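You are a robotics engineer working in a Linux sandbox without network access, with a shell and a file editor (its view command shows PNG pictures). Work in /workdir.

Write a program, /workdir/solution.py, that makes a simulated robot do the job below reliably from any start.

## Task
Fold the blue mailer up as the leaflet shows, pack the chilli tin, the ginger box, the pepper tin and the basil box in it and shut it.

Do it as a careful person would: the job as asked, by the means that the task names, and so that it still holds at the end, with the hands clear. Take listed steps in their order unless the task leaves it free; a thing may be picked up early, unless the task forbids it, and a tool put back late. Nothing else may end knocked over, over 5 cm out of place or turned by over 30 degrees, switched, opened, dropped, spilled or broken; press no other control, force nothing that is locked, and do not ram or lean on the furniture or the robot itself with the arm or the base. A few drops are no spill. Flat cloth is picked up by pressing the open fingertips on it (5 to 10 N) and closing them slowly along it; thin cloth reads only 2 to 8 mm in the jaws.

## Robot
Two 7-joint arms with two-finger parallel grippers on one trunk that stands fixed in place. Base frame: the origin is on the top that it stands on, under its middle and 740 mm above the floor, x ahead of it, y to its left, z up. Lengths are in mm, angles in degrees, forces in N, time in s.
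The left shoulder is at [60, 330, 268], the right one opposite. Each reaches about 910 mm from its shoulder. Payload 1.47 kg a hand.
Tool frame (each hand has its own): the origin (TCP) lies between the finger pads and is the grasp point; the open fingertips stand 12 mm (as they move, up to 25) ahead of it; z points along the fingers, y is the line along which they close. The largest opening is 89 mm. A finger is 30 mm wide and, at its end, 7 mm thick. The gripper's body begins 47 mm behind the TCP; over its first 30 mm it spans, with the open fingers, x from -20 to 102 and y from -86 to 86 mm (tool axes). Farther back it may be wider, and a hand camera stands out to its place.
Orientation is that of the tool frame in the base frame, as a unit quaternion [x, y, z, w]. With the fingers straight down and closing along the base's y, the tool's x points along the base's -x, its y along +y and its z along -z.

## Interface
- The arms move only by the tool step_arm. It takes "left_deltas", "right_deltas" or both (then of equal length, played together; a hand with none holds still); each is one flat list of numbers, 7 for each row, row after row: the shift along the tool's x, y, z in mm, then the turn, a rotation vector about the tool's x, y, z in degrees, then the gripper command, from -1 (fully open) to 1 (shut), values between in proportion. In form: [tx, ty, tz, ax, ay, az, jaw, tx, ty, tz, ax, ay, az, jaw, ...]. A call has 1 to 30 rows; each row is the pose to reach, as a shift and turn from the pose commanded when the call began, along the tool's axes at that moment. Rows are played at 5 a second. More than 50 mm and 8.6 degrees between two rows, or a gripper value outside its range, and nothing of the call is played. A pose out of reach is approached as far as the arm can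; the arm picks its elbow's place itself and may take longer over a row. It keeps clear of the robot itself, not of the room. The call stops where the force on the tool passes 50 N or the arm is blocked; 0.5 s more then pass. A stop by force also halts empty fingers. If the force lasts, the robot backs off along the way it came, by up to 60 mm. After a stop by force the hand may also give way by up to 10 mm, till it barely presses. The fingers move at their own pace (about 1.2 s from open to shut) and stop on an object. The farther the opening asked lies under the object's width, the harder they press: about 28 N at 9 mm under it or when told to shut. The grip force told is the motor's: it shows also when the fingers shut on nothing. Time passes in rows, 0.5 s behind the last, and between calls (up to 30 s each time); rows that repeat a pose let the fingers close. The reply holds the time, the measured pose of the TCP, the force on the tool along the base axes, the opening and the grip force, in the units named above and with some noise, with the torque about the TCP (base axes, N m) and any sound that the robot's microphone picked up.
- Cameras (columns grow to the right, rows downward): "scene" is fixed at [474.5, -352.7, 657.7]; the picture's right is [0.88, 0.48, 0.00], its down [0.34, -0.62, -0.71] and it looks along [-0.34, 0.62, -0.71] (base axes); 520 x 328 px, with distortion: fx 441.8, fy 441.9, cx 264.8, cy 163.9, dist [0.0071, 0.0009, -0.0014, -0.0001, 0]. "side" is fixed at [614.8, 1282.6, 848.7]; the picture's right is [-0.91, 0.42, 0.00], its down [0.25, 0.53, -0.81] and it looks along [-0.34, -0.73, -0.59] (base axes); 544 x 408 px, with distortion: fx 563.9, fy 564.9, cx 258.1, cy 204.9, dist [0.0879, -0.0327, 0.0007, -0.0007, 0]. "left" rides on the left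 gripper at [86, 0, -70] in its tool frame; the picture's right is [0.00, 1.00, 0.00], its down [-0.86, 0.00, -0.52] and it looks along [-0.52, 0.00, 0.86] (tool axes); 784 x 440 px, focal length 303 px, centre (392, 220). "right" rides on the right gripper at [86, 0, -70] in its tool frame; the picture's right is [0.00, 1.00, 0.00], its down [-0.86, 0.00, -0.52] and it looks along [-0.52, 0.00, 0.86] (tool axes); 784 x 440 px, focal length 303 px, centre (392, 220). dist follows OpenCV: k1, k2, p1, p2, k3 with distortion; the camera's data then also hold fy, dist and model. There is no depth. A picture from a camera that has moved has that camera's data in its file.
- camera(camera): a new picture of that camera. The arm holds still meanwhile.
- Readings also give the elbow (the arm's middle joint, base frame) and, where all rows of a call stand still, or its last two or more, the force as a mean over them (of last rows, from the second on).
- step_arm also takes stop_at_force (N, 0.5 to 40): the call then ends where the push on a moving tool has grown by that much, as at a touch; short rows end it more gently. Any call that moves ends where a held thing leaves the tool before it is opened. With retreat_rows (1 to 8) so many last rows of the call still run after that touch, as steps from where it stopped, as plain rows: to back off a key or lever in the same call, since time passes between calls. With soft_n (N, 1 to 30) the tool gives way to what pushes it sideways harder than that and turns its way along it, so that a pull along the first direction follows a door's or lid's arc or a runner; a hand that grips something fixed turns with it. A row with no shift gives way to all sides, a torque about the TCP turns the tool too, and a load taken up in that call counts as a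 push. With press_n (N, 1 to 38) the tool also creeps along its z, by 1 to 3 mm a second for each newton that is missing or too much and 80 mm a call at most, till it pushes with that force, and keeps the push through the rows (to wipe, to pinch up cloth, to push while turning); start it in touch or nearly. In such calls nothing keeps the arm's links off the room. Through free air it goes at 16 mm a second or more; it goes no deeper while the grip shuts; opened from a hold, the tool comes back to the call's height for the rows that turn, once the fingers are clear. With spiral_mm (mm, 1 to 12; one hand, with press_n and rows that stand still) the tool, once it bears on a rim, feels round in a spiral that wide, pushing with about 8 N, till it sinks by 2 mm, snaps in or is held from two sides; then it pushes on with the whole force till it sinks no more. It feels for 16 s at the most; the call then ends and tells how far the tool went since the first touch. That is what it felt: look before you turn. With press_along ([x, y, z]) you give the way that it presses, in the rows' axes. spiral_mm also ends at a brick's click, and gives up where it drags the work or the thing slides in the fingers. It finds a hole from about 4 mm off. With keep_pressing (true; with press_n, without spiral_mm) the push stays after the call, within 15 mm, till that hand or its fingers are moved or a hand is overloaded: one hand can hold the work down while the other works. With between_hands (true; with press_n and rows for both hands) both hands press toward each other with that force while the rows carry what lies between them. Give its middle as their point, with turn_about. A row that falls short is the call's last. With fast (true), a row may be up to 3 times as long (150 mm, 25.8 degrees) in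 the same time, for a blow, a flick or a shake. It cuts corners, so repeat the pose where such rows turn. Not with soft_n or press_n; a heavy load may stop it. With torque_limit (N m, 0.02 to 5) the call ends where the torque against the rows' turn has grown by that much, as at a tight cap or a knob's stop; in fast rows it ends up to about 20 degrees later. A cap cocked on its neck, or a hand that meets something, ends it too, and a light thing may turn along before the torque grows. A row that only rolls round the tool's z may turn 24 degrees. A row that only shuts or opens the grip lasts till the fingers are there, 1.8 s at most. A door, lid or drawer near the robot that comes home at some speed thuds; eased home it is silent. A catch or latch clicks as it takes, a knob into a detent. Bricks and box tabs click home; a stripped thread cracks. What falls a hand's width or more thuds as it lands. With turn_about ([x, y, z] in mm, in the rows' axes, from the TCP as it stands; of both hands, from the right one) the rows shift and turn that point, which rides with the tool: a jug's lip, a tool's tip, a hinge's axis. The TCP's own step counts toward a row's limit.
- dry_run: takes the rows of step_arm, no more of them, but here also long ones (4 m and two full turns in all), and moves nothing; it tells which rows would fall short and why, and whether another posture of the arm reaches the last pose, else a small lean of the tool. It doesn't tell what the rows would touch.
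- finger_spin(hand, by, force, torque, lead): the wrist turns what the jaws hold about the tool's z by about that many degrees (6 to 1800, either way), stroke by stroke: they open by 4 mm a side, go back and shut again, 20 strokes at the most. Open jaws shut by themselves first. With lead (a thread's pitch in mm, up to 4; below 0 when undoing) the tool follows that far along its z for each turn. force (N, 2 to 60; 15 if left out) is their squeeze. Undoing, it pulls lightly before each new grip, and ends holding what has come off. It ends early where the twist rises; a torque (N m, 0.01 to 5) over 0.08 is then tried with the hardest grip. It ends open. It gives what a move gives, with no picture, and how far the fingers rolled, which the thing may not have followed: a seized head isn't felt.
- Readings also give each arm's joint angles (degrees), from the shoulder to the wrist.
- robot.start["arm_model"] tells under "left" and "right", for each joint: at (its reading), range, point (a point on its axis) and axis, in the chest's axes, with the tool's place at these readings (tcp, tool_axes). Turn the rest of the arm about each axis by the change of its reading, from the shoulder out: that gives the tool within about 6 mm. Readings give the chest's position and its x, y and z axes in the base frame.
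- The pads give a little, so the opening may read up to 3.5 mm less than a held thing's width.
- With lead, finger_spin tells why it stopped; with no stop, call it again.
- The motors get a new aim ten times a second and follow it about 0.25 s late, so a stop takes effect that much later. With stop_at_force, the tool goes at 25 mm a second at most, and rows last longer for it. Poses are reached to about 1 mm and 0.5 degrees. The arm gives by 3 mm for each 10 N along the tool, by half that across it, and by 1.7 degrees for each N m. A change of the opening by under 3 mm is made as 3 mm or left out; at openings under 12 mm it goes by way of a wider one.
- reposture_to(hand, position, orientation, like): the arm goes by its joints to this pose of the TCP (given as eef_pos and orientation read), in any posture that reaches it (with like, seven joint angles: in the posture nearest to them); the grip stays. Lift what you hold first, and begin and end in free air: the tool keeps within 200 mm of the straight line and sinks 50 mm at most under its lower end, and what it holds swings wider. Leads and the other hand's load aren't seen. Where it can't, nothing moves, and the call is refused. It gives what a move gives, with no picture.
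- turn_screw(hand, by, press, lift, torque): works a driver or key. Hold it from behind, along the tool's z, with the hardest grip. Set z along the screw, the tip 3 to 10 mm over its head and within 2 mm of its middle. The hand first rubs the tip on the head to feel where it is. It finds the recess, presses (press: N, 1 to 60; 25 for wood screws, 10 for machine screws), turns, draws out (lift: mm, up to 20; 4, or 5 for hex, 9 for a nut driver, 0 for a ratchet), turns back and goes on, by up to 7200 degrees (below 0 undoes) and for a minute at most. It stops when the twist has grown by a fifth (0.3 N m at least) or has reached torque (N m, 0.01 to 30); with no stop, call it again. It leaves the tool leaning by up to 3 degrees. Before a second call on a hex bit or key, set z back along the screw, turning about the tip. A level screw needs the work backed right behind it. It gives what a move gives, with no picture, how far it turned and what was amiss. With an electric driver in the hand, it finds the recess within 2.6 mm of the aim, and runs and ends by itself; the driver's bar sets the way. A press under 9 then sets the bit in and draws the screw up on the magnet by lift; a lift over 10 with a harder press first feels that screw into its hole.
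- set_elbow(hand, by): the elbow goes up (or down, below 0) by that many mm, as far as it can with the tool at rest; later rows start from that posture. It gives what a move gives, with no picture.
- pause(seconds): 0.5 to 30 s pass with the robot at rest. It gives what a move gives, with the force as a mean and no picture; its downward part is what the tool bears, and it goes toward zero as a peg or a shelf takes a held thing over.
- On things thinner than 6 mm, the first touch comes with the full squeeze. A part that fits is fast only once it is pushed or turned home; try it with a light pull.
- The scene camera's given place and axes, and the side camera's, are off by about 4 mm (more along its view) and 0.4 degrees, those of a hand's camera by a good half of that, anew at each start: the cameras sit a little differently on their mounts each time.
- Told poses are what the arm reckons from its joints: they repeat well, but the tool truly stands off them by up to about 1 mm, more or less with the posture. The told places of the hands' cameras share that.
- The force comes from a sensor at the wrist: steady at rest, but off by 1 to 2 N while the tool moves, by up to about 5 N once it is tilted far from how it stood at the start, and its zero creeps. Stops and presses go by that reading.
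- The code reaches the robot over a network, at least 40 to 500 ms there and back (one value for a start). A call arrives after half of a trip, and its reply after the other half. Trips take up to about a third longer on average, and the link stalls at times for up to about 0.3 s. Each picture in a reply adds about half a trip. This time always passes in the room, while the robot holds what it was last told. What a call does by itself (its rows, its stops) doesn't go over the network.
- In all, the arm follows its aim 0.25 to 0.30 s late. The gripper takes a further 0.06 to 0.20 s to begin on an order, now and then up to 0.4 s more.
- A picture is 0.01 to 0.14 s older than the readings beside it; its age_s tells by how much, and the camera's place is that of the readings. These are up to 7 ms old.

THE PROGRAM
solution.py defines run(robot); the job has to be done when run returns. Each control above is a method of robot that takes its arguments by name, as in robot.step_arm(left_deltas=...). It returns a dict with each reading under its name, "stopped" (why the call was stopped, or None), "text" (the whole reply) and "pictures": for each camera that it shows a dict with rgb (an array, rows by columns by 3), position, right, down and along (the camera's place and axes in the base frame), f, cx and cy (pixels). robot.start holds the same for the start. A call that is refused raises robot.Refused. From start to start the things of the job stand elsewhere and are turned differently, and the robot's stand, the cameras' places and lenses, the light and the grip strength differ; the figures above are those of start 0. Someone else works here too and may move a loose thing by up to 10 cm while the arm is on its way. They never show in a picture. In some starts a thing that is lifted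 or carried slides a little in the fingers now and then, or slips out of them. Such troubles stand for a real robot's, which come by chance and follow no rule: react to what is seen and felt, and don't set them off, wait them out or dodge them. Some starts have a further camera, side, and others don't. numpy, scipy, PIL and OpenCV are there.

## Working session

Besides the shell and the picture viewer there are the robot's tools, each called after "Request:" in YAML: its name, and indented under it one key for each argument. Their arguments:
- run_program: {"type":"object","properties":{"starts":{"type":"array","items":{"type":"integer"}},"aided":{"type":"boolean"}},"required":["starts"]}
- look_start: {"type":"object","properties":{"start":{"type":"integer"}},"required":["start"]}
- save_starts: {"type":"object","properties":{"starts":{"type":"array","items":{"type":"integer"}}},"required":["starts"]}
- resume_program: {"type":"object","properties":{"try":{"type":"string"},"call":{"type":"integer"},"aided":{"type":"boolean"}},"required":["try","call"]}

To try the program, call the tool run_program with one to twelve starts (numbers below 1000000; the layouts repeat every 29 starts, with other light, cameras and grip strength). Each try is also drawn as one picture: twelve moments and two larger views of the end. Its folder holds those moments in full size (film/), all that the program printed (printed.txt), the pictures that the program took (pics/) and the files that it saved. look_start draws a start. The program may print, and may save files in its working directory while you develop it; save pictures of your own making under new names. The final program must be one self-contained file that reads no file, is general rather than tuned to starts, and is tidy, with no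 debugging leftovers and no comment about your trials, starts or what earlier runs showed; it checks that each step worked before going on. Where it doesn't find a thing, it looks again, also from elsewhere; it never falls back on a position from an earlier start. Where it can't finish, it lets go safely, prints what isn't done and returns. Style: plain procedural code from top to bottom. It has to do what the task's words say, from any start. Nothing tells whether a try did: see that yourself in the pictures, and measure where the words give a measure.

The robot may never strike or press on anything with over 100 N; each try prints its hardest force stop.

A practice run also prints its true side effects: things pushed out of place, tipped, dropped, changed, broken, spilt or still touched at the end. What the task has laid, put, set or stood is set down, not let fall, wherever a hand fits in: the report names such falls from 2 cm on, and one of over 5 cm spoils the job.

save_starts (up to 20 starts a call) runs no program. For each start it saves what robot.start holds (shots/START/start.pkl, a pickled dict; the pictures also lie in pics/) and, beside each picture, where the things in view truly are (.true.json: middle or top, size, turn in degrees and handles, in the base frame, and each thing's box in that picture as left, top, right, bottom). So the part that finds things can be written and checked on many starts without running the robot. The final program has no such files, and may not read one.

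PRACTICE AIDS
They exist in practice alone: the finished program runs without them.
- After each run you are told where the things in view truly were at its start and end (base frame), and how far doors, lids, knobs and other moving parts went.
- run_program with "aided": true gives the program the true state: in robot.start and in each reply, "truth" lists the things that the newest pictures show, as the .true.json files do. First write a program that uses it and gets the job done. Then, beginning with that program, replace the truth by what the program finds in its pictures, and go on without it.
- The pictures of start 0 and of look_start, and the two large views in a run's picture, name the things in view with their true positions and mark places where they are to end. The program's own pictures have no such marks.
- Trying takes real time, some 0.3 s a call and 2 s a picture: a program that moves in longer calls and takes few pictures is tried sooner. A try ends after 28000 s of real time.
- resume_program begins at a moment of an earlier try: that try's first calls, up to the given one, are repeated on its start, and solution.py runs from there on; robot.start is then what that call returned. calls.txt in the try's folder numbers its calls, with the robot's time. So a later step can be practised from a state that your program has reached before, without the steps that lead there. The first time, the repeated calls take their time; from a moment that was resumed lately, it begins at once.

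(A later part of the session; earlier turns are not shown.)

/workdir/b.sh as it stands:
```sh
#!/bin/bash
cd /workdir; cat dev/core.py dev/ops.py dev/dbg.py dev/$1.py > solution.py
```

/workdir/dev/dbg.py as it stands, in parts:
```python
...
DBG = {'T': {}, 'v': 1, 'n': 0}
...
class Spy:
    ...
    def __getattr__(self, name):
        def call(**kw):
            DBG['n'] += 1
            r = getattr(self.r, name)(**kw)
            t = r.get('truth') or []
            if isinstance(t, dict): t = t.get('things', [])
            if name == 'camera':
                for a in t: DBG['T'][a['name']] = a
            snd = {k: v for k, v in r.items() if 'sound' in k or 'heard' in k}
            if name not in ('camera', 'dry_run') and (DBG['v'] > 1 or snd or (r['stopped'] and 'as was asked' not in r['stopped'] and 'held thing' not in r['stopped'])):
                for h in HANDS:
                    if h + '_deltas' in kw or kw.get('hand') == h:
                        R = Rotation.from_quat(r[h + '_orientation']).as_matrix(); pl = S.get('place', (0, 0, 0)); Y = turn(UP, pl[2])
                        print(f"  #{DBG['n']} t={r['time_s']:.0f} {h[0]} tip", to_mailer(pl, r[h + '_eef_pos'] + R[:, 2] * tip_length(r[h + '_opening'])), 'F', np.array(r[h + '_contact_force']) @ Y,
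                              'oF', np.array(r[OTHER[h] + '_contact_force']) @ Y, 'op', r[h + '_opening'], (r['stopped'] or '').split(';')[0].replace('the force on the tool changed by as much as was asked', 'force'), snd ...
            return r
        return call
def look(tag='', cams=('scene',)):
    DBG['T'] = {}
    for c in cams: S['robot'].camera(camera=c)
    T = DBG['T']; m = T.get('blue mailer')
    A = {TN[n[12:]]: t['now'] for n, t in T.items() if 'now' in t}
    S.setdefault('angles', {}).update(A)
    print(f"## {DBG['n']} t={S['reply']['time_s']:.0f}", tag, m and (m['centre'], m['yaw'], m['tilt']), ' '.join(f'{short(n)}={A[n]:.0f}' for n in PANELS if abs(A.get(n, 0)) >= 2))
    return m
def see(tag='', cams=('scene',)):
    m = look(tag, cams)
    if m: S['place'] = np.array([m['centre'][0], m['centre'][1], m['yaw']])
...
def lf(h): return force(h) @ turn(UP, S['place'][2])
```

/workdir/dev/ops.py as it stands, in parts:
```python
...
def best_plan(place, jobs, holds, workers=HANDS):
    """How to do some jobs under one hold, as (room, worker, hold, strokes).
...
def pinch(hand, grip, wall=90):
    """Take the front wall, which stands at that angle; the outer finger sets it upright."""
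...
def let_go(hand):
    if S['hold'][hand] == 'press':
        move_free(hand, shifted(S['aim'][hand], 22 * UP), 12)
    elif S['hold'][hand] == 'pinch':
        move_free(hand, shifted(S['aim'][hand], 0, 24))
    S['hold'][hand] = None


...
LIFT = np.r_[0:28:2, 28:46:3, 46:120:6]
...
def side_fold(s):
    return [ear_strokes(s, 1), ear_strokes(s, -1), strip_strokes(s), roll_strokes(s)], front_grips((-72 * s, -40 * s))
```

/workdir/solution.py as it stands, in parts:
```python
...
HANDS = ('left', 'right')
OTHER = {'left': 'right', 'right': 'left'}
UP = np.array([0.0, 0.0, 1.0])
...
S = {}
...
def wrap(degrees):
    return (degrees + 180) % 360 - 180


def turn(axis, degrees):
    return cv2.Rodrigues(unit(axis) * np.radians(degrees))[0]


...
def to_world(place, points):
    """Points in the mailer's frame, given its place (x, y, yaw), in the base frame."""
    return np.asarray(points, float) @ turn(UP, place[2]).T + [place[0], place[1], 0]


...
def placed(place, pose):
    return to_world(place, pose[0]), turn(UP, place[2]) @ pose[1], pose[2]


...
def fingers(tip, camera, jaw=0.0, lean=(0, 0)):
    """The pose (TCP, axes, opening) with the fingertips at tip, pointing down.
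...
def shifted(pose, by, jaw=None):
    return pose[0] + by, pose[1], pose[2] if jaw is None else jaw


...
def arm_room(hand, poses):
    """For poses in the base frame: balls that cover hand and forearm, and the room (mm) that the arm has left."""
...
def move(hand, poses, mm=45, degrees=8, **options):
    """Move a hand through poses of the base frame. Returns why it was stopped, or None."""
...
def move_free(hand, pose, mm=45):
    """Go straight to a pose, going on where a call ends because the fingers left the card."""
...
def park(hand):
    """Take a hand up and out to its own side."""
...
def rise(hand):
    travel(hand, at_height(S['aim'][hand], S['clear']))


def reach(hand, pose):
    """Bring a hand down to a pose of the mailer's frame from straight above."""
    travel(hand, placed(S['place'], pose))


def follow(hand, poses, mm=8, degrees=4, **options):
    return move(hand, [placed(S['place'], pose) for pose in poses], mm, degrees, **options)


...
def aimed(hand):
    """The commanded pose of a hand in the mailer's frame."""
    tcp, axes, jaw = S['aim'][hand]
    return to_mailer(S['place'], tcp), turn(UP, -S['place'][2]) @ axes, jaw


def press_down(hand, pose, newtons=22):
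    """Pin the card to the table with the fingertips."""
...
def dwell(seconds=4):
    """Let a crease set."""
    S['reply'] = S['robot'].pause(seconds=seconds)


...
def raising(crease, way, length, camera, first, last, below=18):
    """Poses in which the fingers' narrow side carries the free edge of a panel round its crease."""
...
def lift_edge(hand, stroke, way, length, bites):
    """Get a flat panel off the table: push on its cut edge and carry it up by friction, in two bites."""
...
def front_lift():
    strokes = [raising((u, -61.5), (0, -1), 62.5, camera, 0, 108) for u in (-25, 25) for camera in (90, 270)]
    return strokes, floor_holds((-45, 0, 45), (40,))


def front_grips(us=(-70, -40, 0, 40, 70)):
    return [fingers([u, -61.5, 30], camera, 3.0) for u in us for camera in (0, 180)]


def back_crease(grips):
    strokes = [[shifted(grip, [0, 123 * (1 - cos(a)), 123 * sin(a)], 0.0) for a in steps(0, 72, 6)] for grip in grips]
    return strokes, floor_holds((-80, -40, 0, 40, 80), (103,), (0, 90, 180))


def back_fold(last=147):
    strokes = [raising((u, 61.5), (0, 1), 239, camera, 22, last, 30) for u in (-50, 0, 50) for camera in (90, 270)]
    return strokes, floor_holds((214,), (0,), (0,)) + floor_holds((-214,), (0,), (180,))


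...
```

```bash
cd /workdir; cat >> dev/dbg.py <<'E'
def variant():
    return int(np.argmin(abs(np.array([257.1,311.0,237.8,295.1,337.7,325.2])-S['aim']['right'][0][2])))
def carry_path(p0,goal):
    c=np.array([0,70,0.]); places=[]
    for t in np.linspace(0,1,int(max(abs(goal[2]-p0[2])/6,np.hypot(*(goal[:2]-p0[:2]))/20))+2):
        yaw=p0[2]+(goal[2]-p0[2])*t; m=to_world(p0,c)+(to_world(goal,c)-to_world(p0,c))*t**0.5
        places.append(np.r_[(m-turn(UP,yaw)@c)[:2],yaw])
    return places
def carry(h,g,goal):
    goal=np.array(goal,float); 
    move(h,[placed(p,g) for p in carry_path(S['place'],goal)],40,8); S['place']=goal; see('carried')
E
python - <<'E'
s=open('/workdir/dev/dbg.py').read()
s=s.replace("            return r\n        return call","            if r['stopped'] and ('limit' in r['stopped'] or 'blocked' in r['stopped']): print('   !!', name, r['stopped'], r['left_joint angles'], r['right_joint angles'], r['left_eef_pos'], r['right_eef_pos'])\n            return r\n        return call")
open('/workdir/dev/dbg.py','w').write(s)
E
cat > dev/m3.py <<'E'
def side(s,V):
    goal=np.array([330,50*s,S['place'][2]+wrap(-90-S['place'][2])])
    room,h,g,(be,fe,sl,sr)=best_plan(goal,*side_fold(s)); o=OTHER[h]; print('side',s,room,h,g[0])
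    let_go(h); let_go(o); park(h)
    DBG['v']=2; pinch(o,g,S['angles']['front']); DBG['v']=1; look('pinched'); carry(o,g,goal); follow(o,[shifted(aimed(o),-2*UP)])
    for st in (be,fe):
        reach(h,st[0]); follow(h,st,12,8); dwell(3); look('pushed',(h,)); follow(h,st[:0:-2]+st[:1],30,8); rise(h); see('ear',(h,))
    DBG['v']=2
    lift_edge(h,sl,(s,0),[6,5,7,6][V],20); dwell(3); look('pushed',(h,)); follow(h,[shifted(sl[-8],[s*5,0,0]),shifted(sl[18],[s*10,0,0])],35); rise(h); see('side',(h,))
    reach(h,shifted(sr[0],[s*10,0,0]))
    for a,b in ((0,10),(10,15),(15,20),(20,23),(23,26)):
        follow(h,sr[a:b],12); look('roll',(h,))
    follow(h,[fingers([s*(106+i)/2,-8,28],270,106-i) for i in (90,94)]+[fingers([s*100,-8,28],270,j) for j in (8,4,0,0,0,0)]); look('squeezed',(h,'scene'))
    move_free(h,shifted(S['aim'][h],0,40)); rise(h); see('done',(h,'scene')); DBG['v']=1
def main():
    V=variant(); print('variant',V); see('start')
    if V==1: S['kp']={'keep_pressing':True}
    goal=np.array([320,0,270.]); S['clear']=130
    room,h,hold,(st,)=best_plan(S['place'],*front_lift()); press_down(OTHER[h],hold,32)
    DBG['v']=2
    lift_edge(h,st,(0,-1),16,28); dwell(2); look('pushed')
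    DBG['v']=1
    follow(h,[shifted(st[18],[0,-10,30])],25); let_go(OTHER[h])
    see('front')
    places=carry_path(S['place'],goal)
    room,h,g=max(((min(arm_room(h,[placed(p,g) for p in places])[1].min(),best_plan(goal,*back_crease([g]),[h])[0]),h,g) for h in HANDS for g in front_grips()),key=lambda a:a[0])
    print('carry',room,h,g[0]); o=OTHER[h]
    park(o)
    DBG['v']=2; pinch(h,g,S['angles']['front']); look('gripped'); DBG['v']=1
    carry(h,g,goal)
    if V!=2:
        room,_,hold,(st,)=best_plan(S['place'],*back_crease([aimed(h)]),[h])
        press_down(o,hold,20)
        follow(h,st,15); dwell(2); look('lifted')
        let_go(o); park(o)
        follow(h,st[::-1],20); see('down')
    S['clear']=200
    room,_,hold,(st,)=best_plan(S['place'],*back_fold(),[h]); press_down(o,hold,22)
    let_go(h); rise(h); see('let go'); S['clear']=260
    if V==2:
        DBG['v']=2; st=raising((0,61.5),(0,1),239,90,np.r_[LIFT,124:148:6],30,(38,70)); lift_edge(h,st,(0,1),5,20); DBG['v']=1
    else:
        reach(h,shifted(st[0],[0,25,0])); follow(h,st,25)
    dwell(); print(lf(h),lf(o)); look('back pushed')
    S['clear']=300
    follow(h,st[::-2][:8],49); rise(h); see('back')
    side(1,V); side(-1,V)
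E
./b.sh m3; python -m pyflakes solution.py 2>/dev/null
```

```text
(no output)
```

Request:
run_program:
  starts: [2,31,60,89]
  aided: true

```text
start 2: the program ran to its end; ended at 200 s after 118 calls; force stops 1, the hardest at 57 N; side effects: none; picture: runs/021_start2/film.png
truly, at the start (base frame, mm): blue mailer middle [296.0, 37.0, 2.0], turned 117.0 degrees; chilli tin middle [126.0, 580.0, 15.0], turned -92.0 degrees; blue mailer inside top [292.0, 35.0, 3.0], turned 117.0 degrees; ginger box middle [206.0, 577.0, 15.0], turned -92.0 degrees; pepper tin middle [286.0, 575.0, 15.0], turned -92.0 degrees; basil box middle [366.0, 572.0, 15.0], turned -92.0 degrees; blue checked towel middle [-26.0, 793.0, 16.0], its own corners [[108.0, 782.0, 1.0], [63.0, 856.0, 5.0], [-166.0, 781.0, 3.0], [-64.0, 656.0, 1.0]], 30% lying open; blue mailer left front ear middle [435.0, -35.0, 2.0], turned to -0.0 degrees (shut 90.0, open 0.0); blue mailer front wall middle [378.0, 79.0, 2.0], turned to 0.0 degrees (shut 90.0, open 0.0); blue mailer left outer wall middle [357.0, -84.0, 2.0], turned to 0.0 degrees (shut 90.0, open 0.0); green napkin middle [253.0, 786.0, 18.0], its own corners [[283.0, 770.0, 1.0], [293.0, 891.0, 10.0], [157.0, 781.0, 51.0], [183.0, 709.0, 1.0]], 30% lying open; blue mailer left wall top middle [373.0, -115.0, 2.0], turned to 0.0 degrees (shut 90.0, open 0.0); blue mailer left inner wall middle [388.0, -145.0, 2.0], turned to 0.0 degrees (shut 90.0, open 0.0); blue mailer right front ear middle [320.0, 192.0, 2.0], turned to -0.0 degrees (shut 90.0, open 0.0); white parts tray middle [246.0, 576.0, 6.0], turned -92.0 degrees; blue mailer left back ear middle [272.0, -118.0, 2.0], turned to 0.0 degrees (shut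 90.0, open 0.0)
truly, at the end (base frame, mm): blue mailer middle [297.0, 39.0, 2.0], turned 117.0 degrees; chilli tin middle [126.0, 580.0, 15.0], turned -92.0 degrees; blue mailer inside top [294.0, 37.0, 3.0], turned 117.0 degrees; ginger box middle [206.0, 577.0, 15.0], turned -92.0 degrees; pepper tin middle [286.0, 575.0, 15.0], turned -92.0 degrees; basil box middle [366.0, 572.0, 15.0], turned -92.0 degrees; blue mailer front wall middle [380.0, 81.0, 2.0], turned to -0.0 degrees (shut 90.0, open 0.0); blue mailer right front ear middle [321.0, 194.0, 2.0], turned to 0.0 degrees (shut 90.0, open 0.0); blue mailer right outer wall middle [236.0, 159.0, 2.0], turned to 0.0 degrees (shut 90.0, open 0.0); blue mailer right wall top middle [220.0, 190.0, 2.0], turned to -0.0 degrees (shut 90.0, open 0.0); blue mailer right inner wall middle [205.0, 221.0, 2.0], turned to -0.0 degrees (shut 90.0, open 0.0); blue mailer right back ear middle [158.0, 111.0, 2.0], turned to 0.0 degrees (shut 90.0, open 0.0); blue mailer left front ear middle [437.0, -33.0, 2.0], turned to 0.0 degrees (shut 90.0, open 0.0); blue mailer back wall middle [214.0, -3.0, 2.0], turned to -0.0 degrees (shut 90.0, open 0.0); blue mailer left outer wall middle [359.0, -81.0, 2.0], turned to 0.0 degrees (shut 90.0, open 0.0); blue mailer right lid wing middle [80.0, 57.0, 2.0], turned to 0.0 degrees (shut 90.0, open 0.0)
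truly, parts that move: blue mailer left front ear turns from 90 (shut) to 0 (open) degrees: -0 at the start, -0 to -0 on the way, 0 at the end; blue mailer front wall turns from 90 (shut) to 0 (open) degrees: 0 at the start, 0 to 0 on the way, -0 at the end; blue mailer left outer wall turns from 90 (shut) to 0 (open) degrees: 0 at the start, 0 to 0 on the way, 0 at the end; blue mailer left wall top turns from 90 (shut) to 0 (open) degrees: 0 at the start, -0.2 to 0 on the way, -0.2 at the end; blue mailer left inner wall turns from 90 (shut) to 0 (open) degrees: 0 at the start, 0 to 0.2 on the way, 0.2 at the end; blue mailer right front ear turns from 90 (shut) to 0 (open) degrees: -0 at the start, -0 to -0 on the way, 0 at the end; blue mailer left back ear turns from 90 (shut) to 0 (open) degrees: 0 at the start, 0 to 0.1 on the way, 0.1 at the end; blue mailer back wall turns from 90 (shut) to 0 (open) degrees: -0 at the start, -0 to 0.1 on the way, -0 at the end

start 31: the program ran to its end; ended at 281 s after 182 calls; force stops 0; side effects: none; picture: runs/021_start31/film.png
truly, at the start (base frame, mm): blue mailer middle [296.0, 37.0, 2.0], turned 117.0 degrees; chilli tin middle [126.0, 580.0, 15.0], turned -92.0 degrees; blue mailer inside top [292.0, 35.0, 3.0], turned 117.0 degrees; ginger box middle [206.0, 577.0, 15.0], turned -92.0 degrees; pepper tin middle [286.0, 575.0, 15.0], turned -92.0 degrees; basil box middle [366.0, 572.0, 15.0], turned -92.0 degrees; blue checked towel middle [-26.0, 793.0, 16.0], its own corners [[108.0, 782.0, 1.0], [63.0, 856.0, 5.0], [-166.0, 781.0, 3.0], [-64.0, 656.0, 1.0]], 30% lying open; blue mailer left front ear middle [435.0, -35.0, 2.0], turned to -0.0 degrees (shut 90.0, open 0.0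); blue mailer front wall middle [378.0, 79.0, 2.0], turned to 0.0 degrees (shut 90.0, open 0.0); green napkin middle [253.0, 786.0, 18.0], its own corners [[283.0, 770.0, 1.0], [293.0, 891.0, 10.0], [157.0, 781.0, 51.0], [183.0, 709.0, 1.0]], 30% lying open; blue mailer left outer wall middle [357.0, -84.0, 2.0], turned to 0.0 degrees (shut 90.0, open 0.0); blue mailer left wall top middle [373.0, -115.0, 2.0], turned to 0.0 degrees (shut 90.0, open 0.0); blue mailer left inner wall middle [388.0, -145.0, 2.0], turned to 0.0 degrees (shut 90.0, open 0.0); blue mailer right front ear middle [320.0, 192.0, 2.0], turned to -0.0 degrees (shut 90.0, open 0.0); white parts tray middle [246.0, 576.0, 6.0], turned -92.0 degrees; blue mailer left back ear middle [272.0, -118.0, 2.0], turned to 0.0 degrees (shut 90.0, open 0.0)
truly, at the end (base frame, mm): blue mailer middle [298.0, 40.0, 2.0], turned 117.0 degrees; chilli tin middle [126.0, 580.0, 15.0], turned -92.0 degrees; blue mailer inside top [295.0, 38.0, 3.0], turned 117.0 degrees; ginger box middle [206.0, 577.0, 15.0], turned -92.0 degrees; pepper tin middle [286.0, 575.0, 15.0], turned -92.0 degrees; basil box middle [366.0, 572.0, 15.0], turned -92.0 degrees; blue mailer back wall middle [215.0, -3.0, 2.0], turned to -0.0 degrees (shut 90.0, open 0.0); blue mailer front wall middle [381.0, 82.0, 2.0], turned to 0.0 degrees (shut 90.0, open 0.0); blue mailer right outer wall middle [237.0, 160.0, 2.0], turned to 0.0 degrees (shut 90.0, open 0.0); blue mailer left outer wall middle [360.0, -80.0, 2.0], turned to 0.0 degrees (shut 90.0, open 0.0); blue mailer right back ear middle [159.0, 111.0, 2.0], turned to 0.0 degrees (shut 90.0, open 0.0); blue mailer left back ear middle [275.0, -116.0, 2.0], turned to 0.1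 degrees (shut 90.0, open 0.0); blue mailer right front ear middle [322.0, 195.0, 2.0], turned to 0.0 degrees (shut 90.0, open 0.0); blue mailer left front ear middle [438.0, -32.0, 2.0], turned to 0.0 degrees (shut 90.0, open 0.0); blue mailer right wall top middle [221.0, 191.0, 2.0], turned to -0.0 degrees (shut 90.0, open 0.0); blue mailer left wall top middle [376.0, -111.0, 2.0], turned to -0.4 degrees (shut 90.0, open 0.0)
truly, parts that move: blue mailer left front ear turns from 90 (shut) to 0 (open) degrees: -0 at the start, -0 to -0 on the way, 0 at the end; blue mailer front wall turns from 90 (shut) to 0 (open) degrees: 0 at the start, 0 to 0.1 on the way, 0 at the end; blue mailer left outer wall turns from 90 (shut) to 0 (open) degrees: 0 at the start, 0 to 0 on the way, 0 at the end; blue mailer left wall top turns from 90 (shut) to 0 (open) degrees: 0 at the start, -0.4 to 0 on the way, -0.4 at the end; blue mailer left inner wall turns from 90 (shut) to 0 (open) degrees: 0 at the start, 0 to 0.5 on the way, 0.4 at the end; blue mailer right front ear turns from 90 (shut) to 0 (open) degrees: -0 at the start, -0 to -0 on the way, 0 at the end; blue mailer left back ear turns from 90 (shut) to 0 (open) degrees: 0 at the start, 0 to 0.1 on the way, 0.1 at the end; blue mailer back wall turns from 90 (shut) to 0 (open) degrees: -0 at the start, -0 to -0 on the way, -0 at the end

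start 60: the program ran to its end; ended at 232 s after 110 calls; force stops 1, the hardest at 57 N; side effects: none; picture: runs/021_start60/film.png
truly, at the start (base frame, mm): blue mailer middle [296.0, 37.0, 2.0], turned 117.0 degrees; chilli tin middle [126.0, 580.0, 15.0], turned -92.0 degrees; blue mailer inside top [292.0, 35.0, 3.0], turned 117.0 degrees; ginger box middle [206.0, 577.0, 15.0], turned -92.0 degrees; pepper tin middle [286.0, 575.0, 15.0], turned -92.0 degrees; basil box middle [366.0, 572.0, 15.0], turned -92.0 degrees; blue mailer left front ear middle [435.0, -35.0, 2.0], turned to -0.0 degrees (shut 90.0, open 0.0); blue mailer front wall middle [378.0, 79.0, 2.0], turned to 0.0 degrees (shut 90.0, open 0.0); blue mailer left outer wall middle [357.0, -84.0, 2.0], turned to 0.0 degrees (shut 90.0, open 0.0); blue mailer left wall top middle [373.0, -115.0, 2.0], turned to 0.0 degrees (shut 90.0, open 0.0); blue mailer left inner wall middle [388.0, -145.0, 2.0], turned to 0.0 degrees (shut 90.0, open 0.0); blue mailer right front ear middle [320.0, 192.0, 2.0], turned to -0.0 degrees (shut 90.0, open 0.0); blue mailer left back ear middle [272.0, -118.0, 2.0], turned to 0.0 degrees (shut 90.0, open 0.0); blue mailer back wall middle [213.0, -5.0, 2.0], turned to -0.0 degrees (shut 90.0, open 0.0); blue checked towel middle [-26.0, 793.0, 16.0], its own corners [[108.0, 782.0, 1.0], [63.0, 856.0, 5.0], [-166.0, 781.0, 3.0], [-64.0, 656.0, 1.0]], 30% lying open; blue mailer right outer wall middle [235.0, 157.0, 2.0], turned to 0.0 degrees (shut 90.0, open 0.0)
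truly, at the end (base frame, mm): blue mailer middle [296.0, 38.0, 2.0], turned 117.0 degrees; chilli tin middle [126.0, 580.0, 15.0], turned -92.0 degrees; blue mailer inside top [293.0, 36.0, 3.0], turned 117.0 degrees; ginger box middle [206.0, 577.0, 15.0], turned -92.0 degrees; pepper tin middle [286.0, 575.0, 15.0], turned -92.0 degrees; basil box middle [366.0, 572.0, 15.0], turned -92.0 degrees; blue mailer right front ear middle [320.0, 193.0, 2.0], turned to 0.0 degrees (shut 90.0, open 0.0); blue mailer front wall middle [379.0, 80.0, 2.0], turned to 0.0 degrees (shut 90.0, open 0.0); blue mailer right outer wall middle [235.0, 158.0, 2.0], turned to 0.0 degrees (shut 90.0, open 0.0); blue mailer right wall top middle [219.0, 189.0, 2.0], turned to -0.0 degrees (shut 90.0, open 0.0); blue mailer right inner wall middle [204.0, 219.0, 2.0], turned to -0.0 degrees (shut 90.0, open 0.0); blue mailer right back ear middle [157.0, 109.0, 2.0], turned to 0.0 degrees (shut 90.0, open 0.0); blue mailer left front ear middle [436.0, -34.0, 2.0], turned to 0.0 degrees (shut 90.0, open 0.0); blue mailer back wall middle [213.0, -5.0, 2.0], turned to -0.0 degrees (shut 90.0, open 0.0); blue mailer left outer wall middle [358.0, -83.0, 2.0], turned to 0.0 degrees (shut 90.0, open 0.0); blue mailer left wall top middle [374.0, -114.0, 2.0], turned to -0.1 degrees (shut 90.0, open 0.0)
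truly, parts that move: blue mailer left front ear turns from 90 (shut) to 0 (open) degrees: -0 at the start, -0 to -0 on the way, 0 at the end; blue mailer front wall turns from 90 (shut) to 0 (open) degrees: 0 at the start, 0 to 0 on the way, 0 at the end; blue mailer left outer wall turns from 90 (shut) to 0 (open) degrees: 0 at the start, 0 to 0 on the way, 0 at the end; blue mailer left wall top turns from 90 (shut) to 0 (open) degrees: 0 at the start, -0.1 to 0 on the way, -0.1 at the end; blue mailer left inner wall turns from 90 (shut) to 0 (open) degrees: 0 at the start, 0 to 0.1 on the way, 0.1 at the end; blue mailer right front ear turns from 90 (shut) to 0 (open) degrees: -0 at the start, -0 to -0 on the way, 0 at the end; blue mailer left back ear turns from 90 (shut) to 0 (open) degrees: 0 at the start, 0 to 0 on the way, 0 at the end; blue mailer back wall turns from 90 (shut) to 0 (open) degrees: -0 at the start, -0 to -0 on the way, -0 at the end

start 89: the program ran to its end; ended at 188 s after 98 calls; force stops 0; side effects: none; picture: runs/021_start89/film.png
truly, at the start (base frame, mm): blue mailer middle [296.0, 37.0, 2.0], turned 117.0 degrees; chilli tin middle [126.0, 580.0, 15.0], turned -92.0 degrees; blue mailer inside top [292.0, 35.0, 3.0], turned 117.0 degrees; ginger box middle [206.0, 577.0, 15.0], turned -92.0 degrees; pepper tin middle [286.0, 575.0, 15.0], turned -92.0 degrees; basil box middle [366.0, 572.0, 15.0], turned -92.0 degrees; blue mailer left front ear middle [435.0, -35.0, 2.0], turned to -0.0 degrees (shut 90.0, open 0.0); blue mailer front wall middle [378.0, 79.0, 2.0], turned to 0.0 degrees (shut 90.0, open 0.0); blue mailer left outer wall middle [357.0, -84.0, 2.0], turned to 0.0 degrees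 (shut 90.0, open 0.0); blue mailer left wall top middle [373.0, -115.0, 2.0], turned to 0.0 degrees (shut 90.0, open 0.0); blue checked towel middle [-27.0, 793.0, 16.0], its own corners [[108.0, 782.0, 1.0], [63.0, 856.0, 5.0], [-166.0, 781.0, 3.0], [-64.0, 656.0, 1.0]], 30% lying open; blue mailer left inner wall middle [388.0, -145.0, 2.0], turned to 0.0 degrees (shut 90.0, open 0.0); blue mailer right front ear middle [320.0, 192.0, 2.0], turned to -0.0 degrees (shut 90.0, open 0.0); green napkin middle [253.0, 786.0, 18.0], its own corners [[283.0, 770.0, 1.0], [293.0, 891.0, 10.0], [157.0, 781.0, 51.0], [183.0, 709.0, 1.0]], 30% lying open; blue mailer left back ear middle [272.0, -118.0, 2.0], turned to 0.0 degrees (shut 90.0, open 0.0); blue mailer back wall middle [213.0, -5.0, 2.0], turned to -0.0 degrees (shut 90.0, open 0.0)
truly, at the end (base frame, mm): blue mailer middle [297.0, 38.0, 2.0], turned 117.0 degrees; chilli tin middle [126.0, 580.0, 15.0], turned -92.0 degrees; blue mailer inside top [293.0, 36.0, 3.0], turned 117.0 degrees; ginger box middle [206.0, 577.0, 15.0], turned -92.0 degrees; pepper tin middle [286.0, 575.0, 15.0], turned -92.0 degrees; basil box middle [366.0, 572.0, 15.0], turned -92.0 degrees; blue mailer right outer wall middle [236.0, 159.0, 2.0], turned to 0.0 degrees (shut 90.0, open 0.0); blue mailer right wall top middle [220.0, 190.0, 2.0], turned to -0.0 degrees (shut 90.0, open 0.0); blue mailer right front ear middle [321.0, 193.0, 2.0], turned to 0.0 degrees (shut 90.0, open 0.0); blue mailer right back ear middle [157.0, 110.0, 2.0], turned to 0.0 degrees (shut 90.0, open 0.0); blue mailer right inner wall middle [204.0, 220.0, 2.0], turned to -0.0 degrees (shut 90.0, open 0.0); blue mailer front wall middle [380.0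, 80.0, 2.0], turned to 0.0 degrees (shut 90.0, open 0.0); blue mailer back wall middle [214.0, -4.0, 2.0], turned to -0.0 degrees (shut 90.0, open 0.0); blue mailer right lid wing middle [79.0, 57.0, 2.0], turned to 0.0 degrees (shut 90.0, open 0.0); blue mailer lid middle [133.0, -46.0, 2.0], turned to 0.0 degrees (shut 90.0, open 0.0); blue mailer left outer wall middle [358.0, -82.0, 2.0], turned to 0.0 degrees (shut 90.0, open 0.0)
truly, parts that move: blue mailer left front ear turns from 90 (shut) to 0 (open) degrees: -0 at the start, -0 to -0 on the way, 0 at the end; blue mailer front wall turns from 90 (shut) to 0 (open) degrees: 0 at the start, 0 to 0 on the way, 0 at the end; blue mailer left outer wall turns from 90 (shut) to 0 (open) degrees: 0 at the start, 0 to 0 on the way, 0 at the end; blue mailer left wall top turns from 90 (shut) to 0 (open) degrees: 0 at the start, -0.2 to 0 on the way, -0.2 at the end; blue mailer left inner wall turns from 90 (shut) to 0 (open) degrees: 0 at the start, 0 to 0.2 on the way, 0.2 at the end; blue mailer right front ear turns from 90 (shut) to 0 (open) degrees: -0 at the start, -0 to -0 on the way, 0 at the end; blue mailer left back ear turns from 90 (shut) to 0 (open) degrees: 0 at the start, 0 to 0.1 on the way, 0.1 at the end; blue mailer back wall turns from 90 (shut) to 0 (open) degrees: -0 at the start, -0 to -0 on the way, -0 at the end
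```

```bash
cd /workdir; cat runs/020_start2/log.txt
```

```text
cat: runs/020_start2/log.txt: No such file or directory
```

```bash
cd /workdir; cut -c1-330 runs/021_start2/log.txt | head -60; for s in 31 60 89; do head -9 runs/021_start$s/log.txt; grep -h '!!\|refused\|Failed' runs/021_start$s/log.txt | cut -c1-400; done
```

```text
variant 0
## 1 t=0 start ([296.0, 37.0, 2.0], 117.0, 0) 
  #6 t=11 l tip [  24.5 -144.4  117. ] F [-0.3 -0.8  0.2] oF [-6.2  9.4 32. ] op 88.8  
  #7 t=14 l tip [  25.3 -145.4   20.6] F [ 0.5 -0.6 -0.3] oF [-6.1  9.7 32.3] op 0.0  
  #8 t=16 l tip [  24.7 -145.1   -0.6] F [ 0.8 -0.6  0.5] oF [-0.5  0.7  2.7] op 0.0 stopped in row 10 (left hand): force 
  #9 t=22 l tip [ 25.2 -55.8  54. ] F [ 0.3 -0.6  0.3] oF [ 0.4 -0.3  1.8] op 0.0  
## 10 t=22 bite ([297.0, 38.0, 2.0], 117.0, 0) 
   extra [ 0.  77.  24.4]
  #11 t=26 l tip [ 24.8 -57.5  40.7] F [ 0.2 -0.3  0.3] oF [ 0.2 -0.1  1.6] op 0.0  
## 13 t=29 pushed ([297.0, 38.0, 2.0], 117.0, 0) 
## 16 t=32 front ([297.0, 38.0, 2.0], 117.0, 0) 
carry 31.683671008827716 left [-72.  -61.5  39. ]
  #20 t=38 l tip [  24.2 -135.2  105.6] F [-0.1 -0.8  0.4] oF [ 0.  -0.1  0. ] op 0.0  
  #21 t=40 l tip [-72.  -98.5 105.1] F [-0.3 -0.3  0.2] oF [0.1 0.  0.1] op 0.0  
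  #22 t=42 l tip [-72.  -98.6  74.3] F [-0.1 -0.2  0.2] oF [-0.1  0.2  0.2] op 88.8  
  #23 t=48 l tip [-71.9 -61.7  13.9] F [-0.1 -0.7  0.2] oF [ 0.  -0.1  0.1] op 0.0  
## 24 t=48 gripped ([297.0, 38.0, 2.0], 117.0, 0) 
## 26 t=54 carried ([297.0, 38.0, 2.0], 117.0, 0) 
## 33 t=69 lifted ([297.0, 39.0, 2.0], 117.0, 0) 
## 39 t=79 down ([297.0, 39.0, 2.0], 117.0, 0) 
## 45 t=88 let go ([297.0, 39.0, 2.0], 117.0, 0) 
   refused it found no way there; nothing moved
[-0.2 -0.6  0.7] [ 0.2  8.5 22.9]
## 51 t=102 back pushed ([297.0, 39.0, 2.0], 117.0, 0) 
## 54 t=106 back ([297.0, 39.0, 2.0], 117.0, 0) 
side 1 13.415610119606498 right [-72.  -61.5  39. ]
  #59 t=114 l tip [-72.  -98.  274.8] F [ 0.4 -0.6  0.5] oF [0.  0.2 0.2] op 0.0  
  #60 t=117 l tip [-71.7 -98.7  74.3] F [-0.1 -0.8  0.2] oF [-0.1 -0.  -0.2] op 88.4  
  #61 t=122 l tip [-71.9 -61.8  14.6] F [ 0.3 -0.7  0.5] oF [0.1 0.  0. ] op 0.0  
## 62 t=122 pinched ([297.0, 39.0, 2.0], 117.0, 0) 
## 64 t=129 carried ([297.0, 39.0, 2.0], 117.0, 0) 
   refused it found no way there; nothing moved
  #69 t=141 r tip [-104.4   80.   256.9] F [-0.2  0.2  0.1] oF [ 0.1 -0.   0.4] op 0.0 stopped in row 26 (right hand): the arm was blocked (forearm on something outside) 
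   !! step_arm stopped in row 26 (right hand): the arm was blocked (forearm on something outside); the commanded pose is now the measured one [38.8, -8.6, 6.6, 164.5, 2.2, 24.0, 133.1] [40.8, -57.1, 8.3, 159.7, 6.2, 51.6, -1.7] [269.0, 122.2, 37.5] [265.1, -97.6, 279.5]
## 71 t=145 pushed ([297.0, 39.0, 2.0], 117.0, 0) 
## 74 t=149 ear ([297.0, 39.0, 2.0], 117.0, 0) 
## 78 t=158 pushed ([297.0, 39.0, 2.0], 117.0, 0) 
## 81 t=161 ear ([297.0, 39.0, 2.0], 117.0, 0) 
   refused it found no way there; nothing moved
  #83 t=162 r tip [152.6 -88.6 274.8] F [-0.1  0.3 -0.2] oF [ 0.4 -0.7  0.2] op 0.0  
  #84 t=163 r tip [152.5 -88.7 274.8] F [-0.1  0.2 -0.1] oF [ 0.7 -0.9  0.3] op 0.0  
  #85 t=164 r tip [153.3 -88.5 275. ] F [-0.2  0.3 -0.1] oF [ 0.4 -0.9  0.1] op 0.0  
  #86 t=166 r tip [153.3 -89.2 265.6] F [-0.1 -0.   0. ] oF [ 0.6 -1.   0.3] op 0.0  
  #87 t=167 r tip [153.2 -89.1 265.8] F [0.  0.2 0. ] oF [ 0.6 -0.9  0.1] op 0.0  
## 88 t=167 bite ([297.0, 39.0, 2.0], 117.0, 0) 
   extra [-88.4  -0.   19. ]
  #89 t=169 r tip [153.3 -89.1 265.7] F [ 0.   0.1 -0.2] oF [ 0.5 -1.   0.4] op 0.0  
## 91 t=172 pushed ([297.0, 39.0, 2.0], 117.0, 0) 
  #92 t=174 r tip [ 156.1 -176.   256.8] F [-0.9  0.   0.3] oF [ 0.5 -0.8  0.3] op 0.0  
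  #93 t=175 r tip [ 156.4 -173.9  259.8] F [-0.3  0.4  0.3] oF [ 0.7 -0.9  0.2] op 0.0  
## 94 t=175 side ([297.0, 39.0, 2.0], 117.0, 0) 
  #95 t=176 r tip [ 155.6 -173.2  261.9] F [-0.2  0.3 -0.4] oF [ 0.4 -0.9  0.3] op 0.0  
   refused it found no way there; nothing moved
  #97 t=178 r tip [ 201.2 -114.   264.4] F [-0.1  0.  -0.4] oF [ 0.8 -0.7  0.3] op 54.8  
  #98 t=182 r tip [  85.1 -117.2  318.6] F [-0.1  0.3 -0.2] oF [ 0.5 -0.9  0.1] op 54.8  
## 99 t=182 roll ([297.0, 39.0, 2.0], 117.0, 0) 
  #100 t=184 r tip [  46.3 -118.4  306. ] F [-0.   0.1  0. ] oF [ 0.6 -0.6  0.4] op 54.8  
## 101 t=184 roll ([297.0, 39.0, 2.0], 117.0, 0) 
  #102 t=186 r tip [  27.3 -118.6  277.5] F [-0.1  0.  -0.1] oF [ 0.4 -0.9  0. ] op 54.8  
## 103 t=186 roll ([297.0, 39.0, 2.0], 117.0, 0) 
variant 1
## 1 t=0 start ([296.0, 37.0, 2.0], 117.0, 0) 
  #6 t=12 l tip [  25.3 -146.   116.6] F [-0.  -0.1  0.2] oF [-6.6 11.1 33. ] op 88.7  
  #7 t=16 l tip [  24.4 -145.3   20.3] F [-0.2  0.1  0.2] oF [-6.3 11.  32.7] op 0.0  
  #8 t=18 l tip [  24.5 -145.3   -0.5] F [-0.1 -0.   0.1] oF [-5.9 10.6 32.3] op 0.0 stopped in row 9 (left hand): force 
  #9 t=24 l tip [ 24.9 -56.2  54.3] F [-0.2  0.   0.1] oF [-5.7  9.9 31.9] op 0.0  
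## 10 t=24 bite ([296.0, 38.0, 2.0], 117.0, 0) 
   extra [-0.  76.3 24.4]
  #11 t=28 l tip [ 24.7 -57.4  41.7] F [-0.2  0.   0.2] oF [-5.5  9.4 31.9] op 0.0  
   refused it found no way there; nothing moved
   refused it found no way there; nothing moved
   refused it found no way there; nothing moved
   refused it found no way there; nothing moved
   refused it found no way there; nothing moved
   refused it found no way there; nothing moved
   refused it found no way there; nothing moved
   refused it found no way there; nothing moved
   refused it found no way there; nothing moved
   refused it found no way there; nothing moved
variant 2
## 1 t=0 start ([296.0, 37.0, 2.0], 117.0, 0) 
  #6 t=13 l tip [  24.7 -144.6  116.8] F [-0.   0.1  0. ] oF [-7.2 11.5 33.5] op 88.8  
  #7 t=16 l tip [  24.5 -145.1   20.5] F [-0.4 -0.3  0.5] oF [-6.5 11.3 33.2] op 0.0  
  #8 t=19 l tip [  24.9 -145.2   -0.7] F [ 0.1 -0.2  0.3] oF [-0.1  0.3  2.3] op 0.0 stopped in row 9 (left hand): force 
  #9 t=25 l tip [ 25.1 -56.1  53.1] F [ 0.1 -0.4  0. ] oF [ 0.4 -0.3  2. ] op 0.0  
## 10 t=25 bite ([296.0, 37.0, 2.0], 117.0, 0) 
   extra [ 0.  76.6 24.4]
  #11 t=30 l tip [ 25.5 -57.9  41.1] F [-0.1 -0.4  0. ] oF [ 0.3 -0.3  1.9] op 0.0  
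   refused it found no way there; nothing moved
   refused it found no way there; nothing moved
   refused it found no way there; nothing moved
   refused it found no way there; nothing moved
   !! step_arm stopped in row 3 (right hand): the force on the tool passed its limit at 57 N (the readings are from after the stop); the commanded pose is now the measured one [31.5, -37.0, 3.1, 137.4, -0.5, 79.1, 135.2] [19.7, 24.8, 45.8, 79.4, -17.7, 83.7, 39.8] [305.0, 166.2, 302.2] [395.1, 130.3, 303.1]
    raise Failed('the %s arm was stopped on its way: %s' % (hand, stopped))
<run_path>.Failed: the left arm was stopped on its way: stopped in row 3 (right hand): the force on the tool passed its limit at 57 N (the readings are from after the stop); the commanded pose is now the measured one
variant 3
## 1 t=0 start ([296.0, 37.0, 2.0], 117.0, 0) 
  #6 t=12 l tip [  24.4 -144.9  116.6] F [-0.4 -0.   0. ] oF [-6.5 10.3 32.8] op 89.0  
  #7 t=14 l tip [  25.4 -144.7   20.1] F [ 0.2  0.6 -0.6] oF [-5.1 11.4 33.4] op 0.0  
  #8 t=17 l tip [  24.8 -145.3   -0.2] F [ 0.1 -0.   0.4] oF [-0.5  0.9  2.9] op 0.0 stopped in row 9 (left hand): force 
  #9 t=22 l tip [ 24.6 -56.2  54.2] F [-0.3  0.   0.2] oF [-0.4  0.3  1.9] op 0.0  
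## 10 t=22 bite ([296.0, 38.0, 2.0], 117.0, 0) 
   extra [ 0.  76.2 24.7]
  #11 t=27 l tip [ 25.4 -57.   41.5] F [-0.2  0.2 -0.2] oF [-0.5  0.1  1.7] op 0.0  
   refused it found no way there; nothing moved
   refused it found no way there; nothing moved
   refused it found no way there; nothing moved
   refused it found no way there; nothing moved
   refused it found no way there; nothing moved
   !! step_arm stopped in row 3 (right hand): the arm was blocked (hand on the other arm); the commanded pose is now the measured one [38.6, -8.7, 7.1, 164.7, 2.1, 24.0, 133.6] [55.2, 52.4, 48.9, 35.9, -40.4, 102.6, 44.7] [267.6, 122.1, 37.2] [286.9, 281.1, 295.3]
    raise Failed('the %s arm was stopped on its way: %s' % (hand, stopped))
<run_path>.Failed: the right arm was stopped on its way: stopped in row 3 (right hand): the arm was blocked (hand on the other arm); the commanded pose is now the measured one
```

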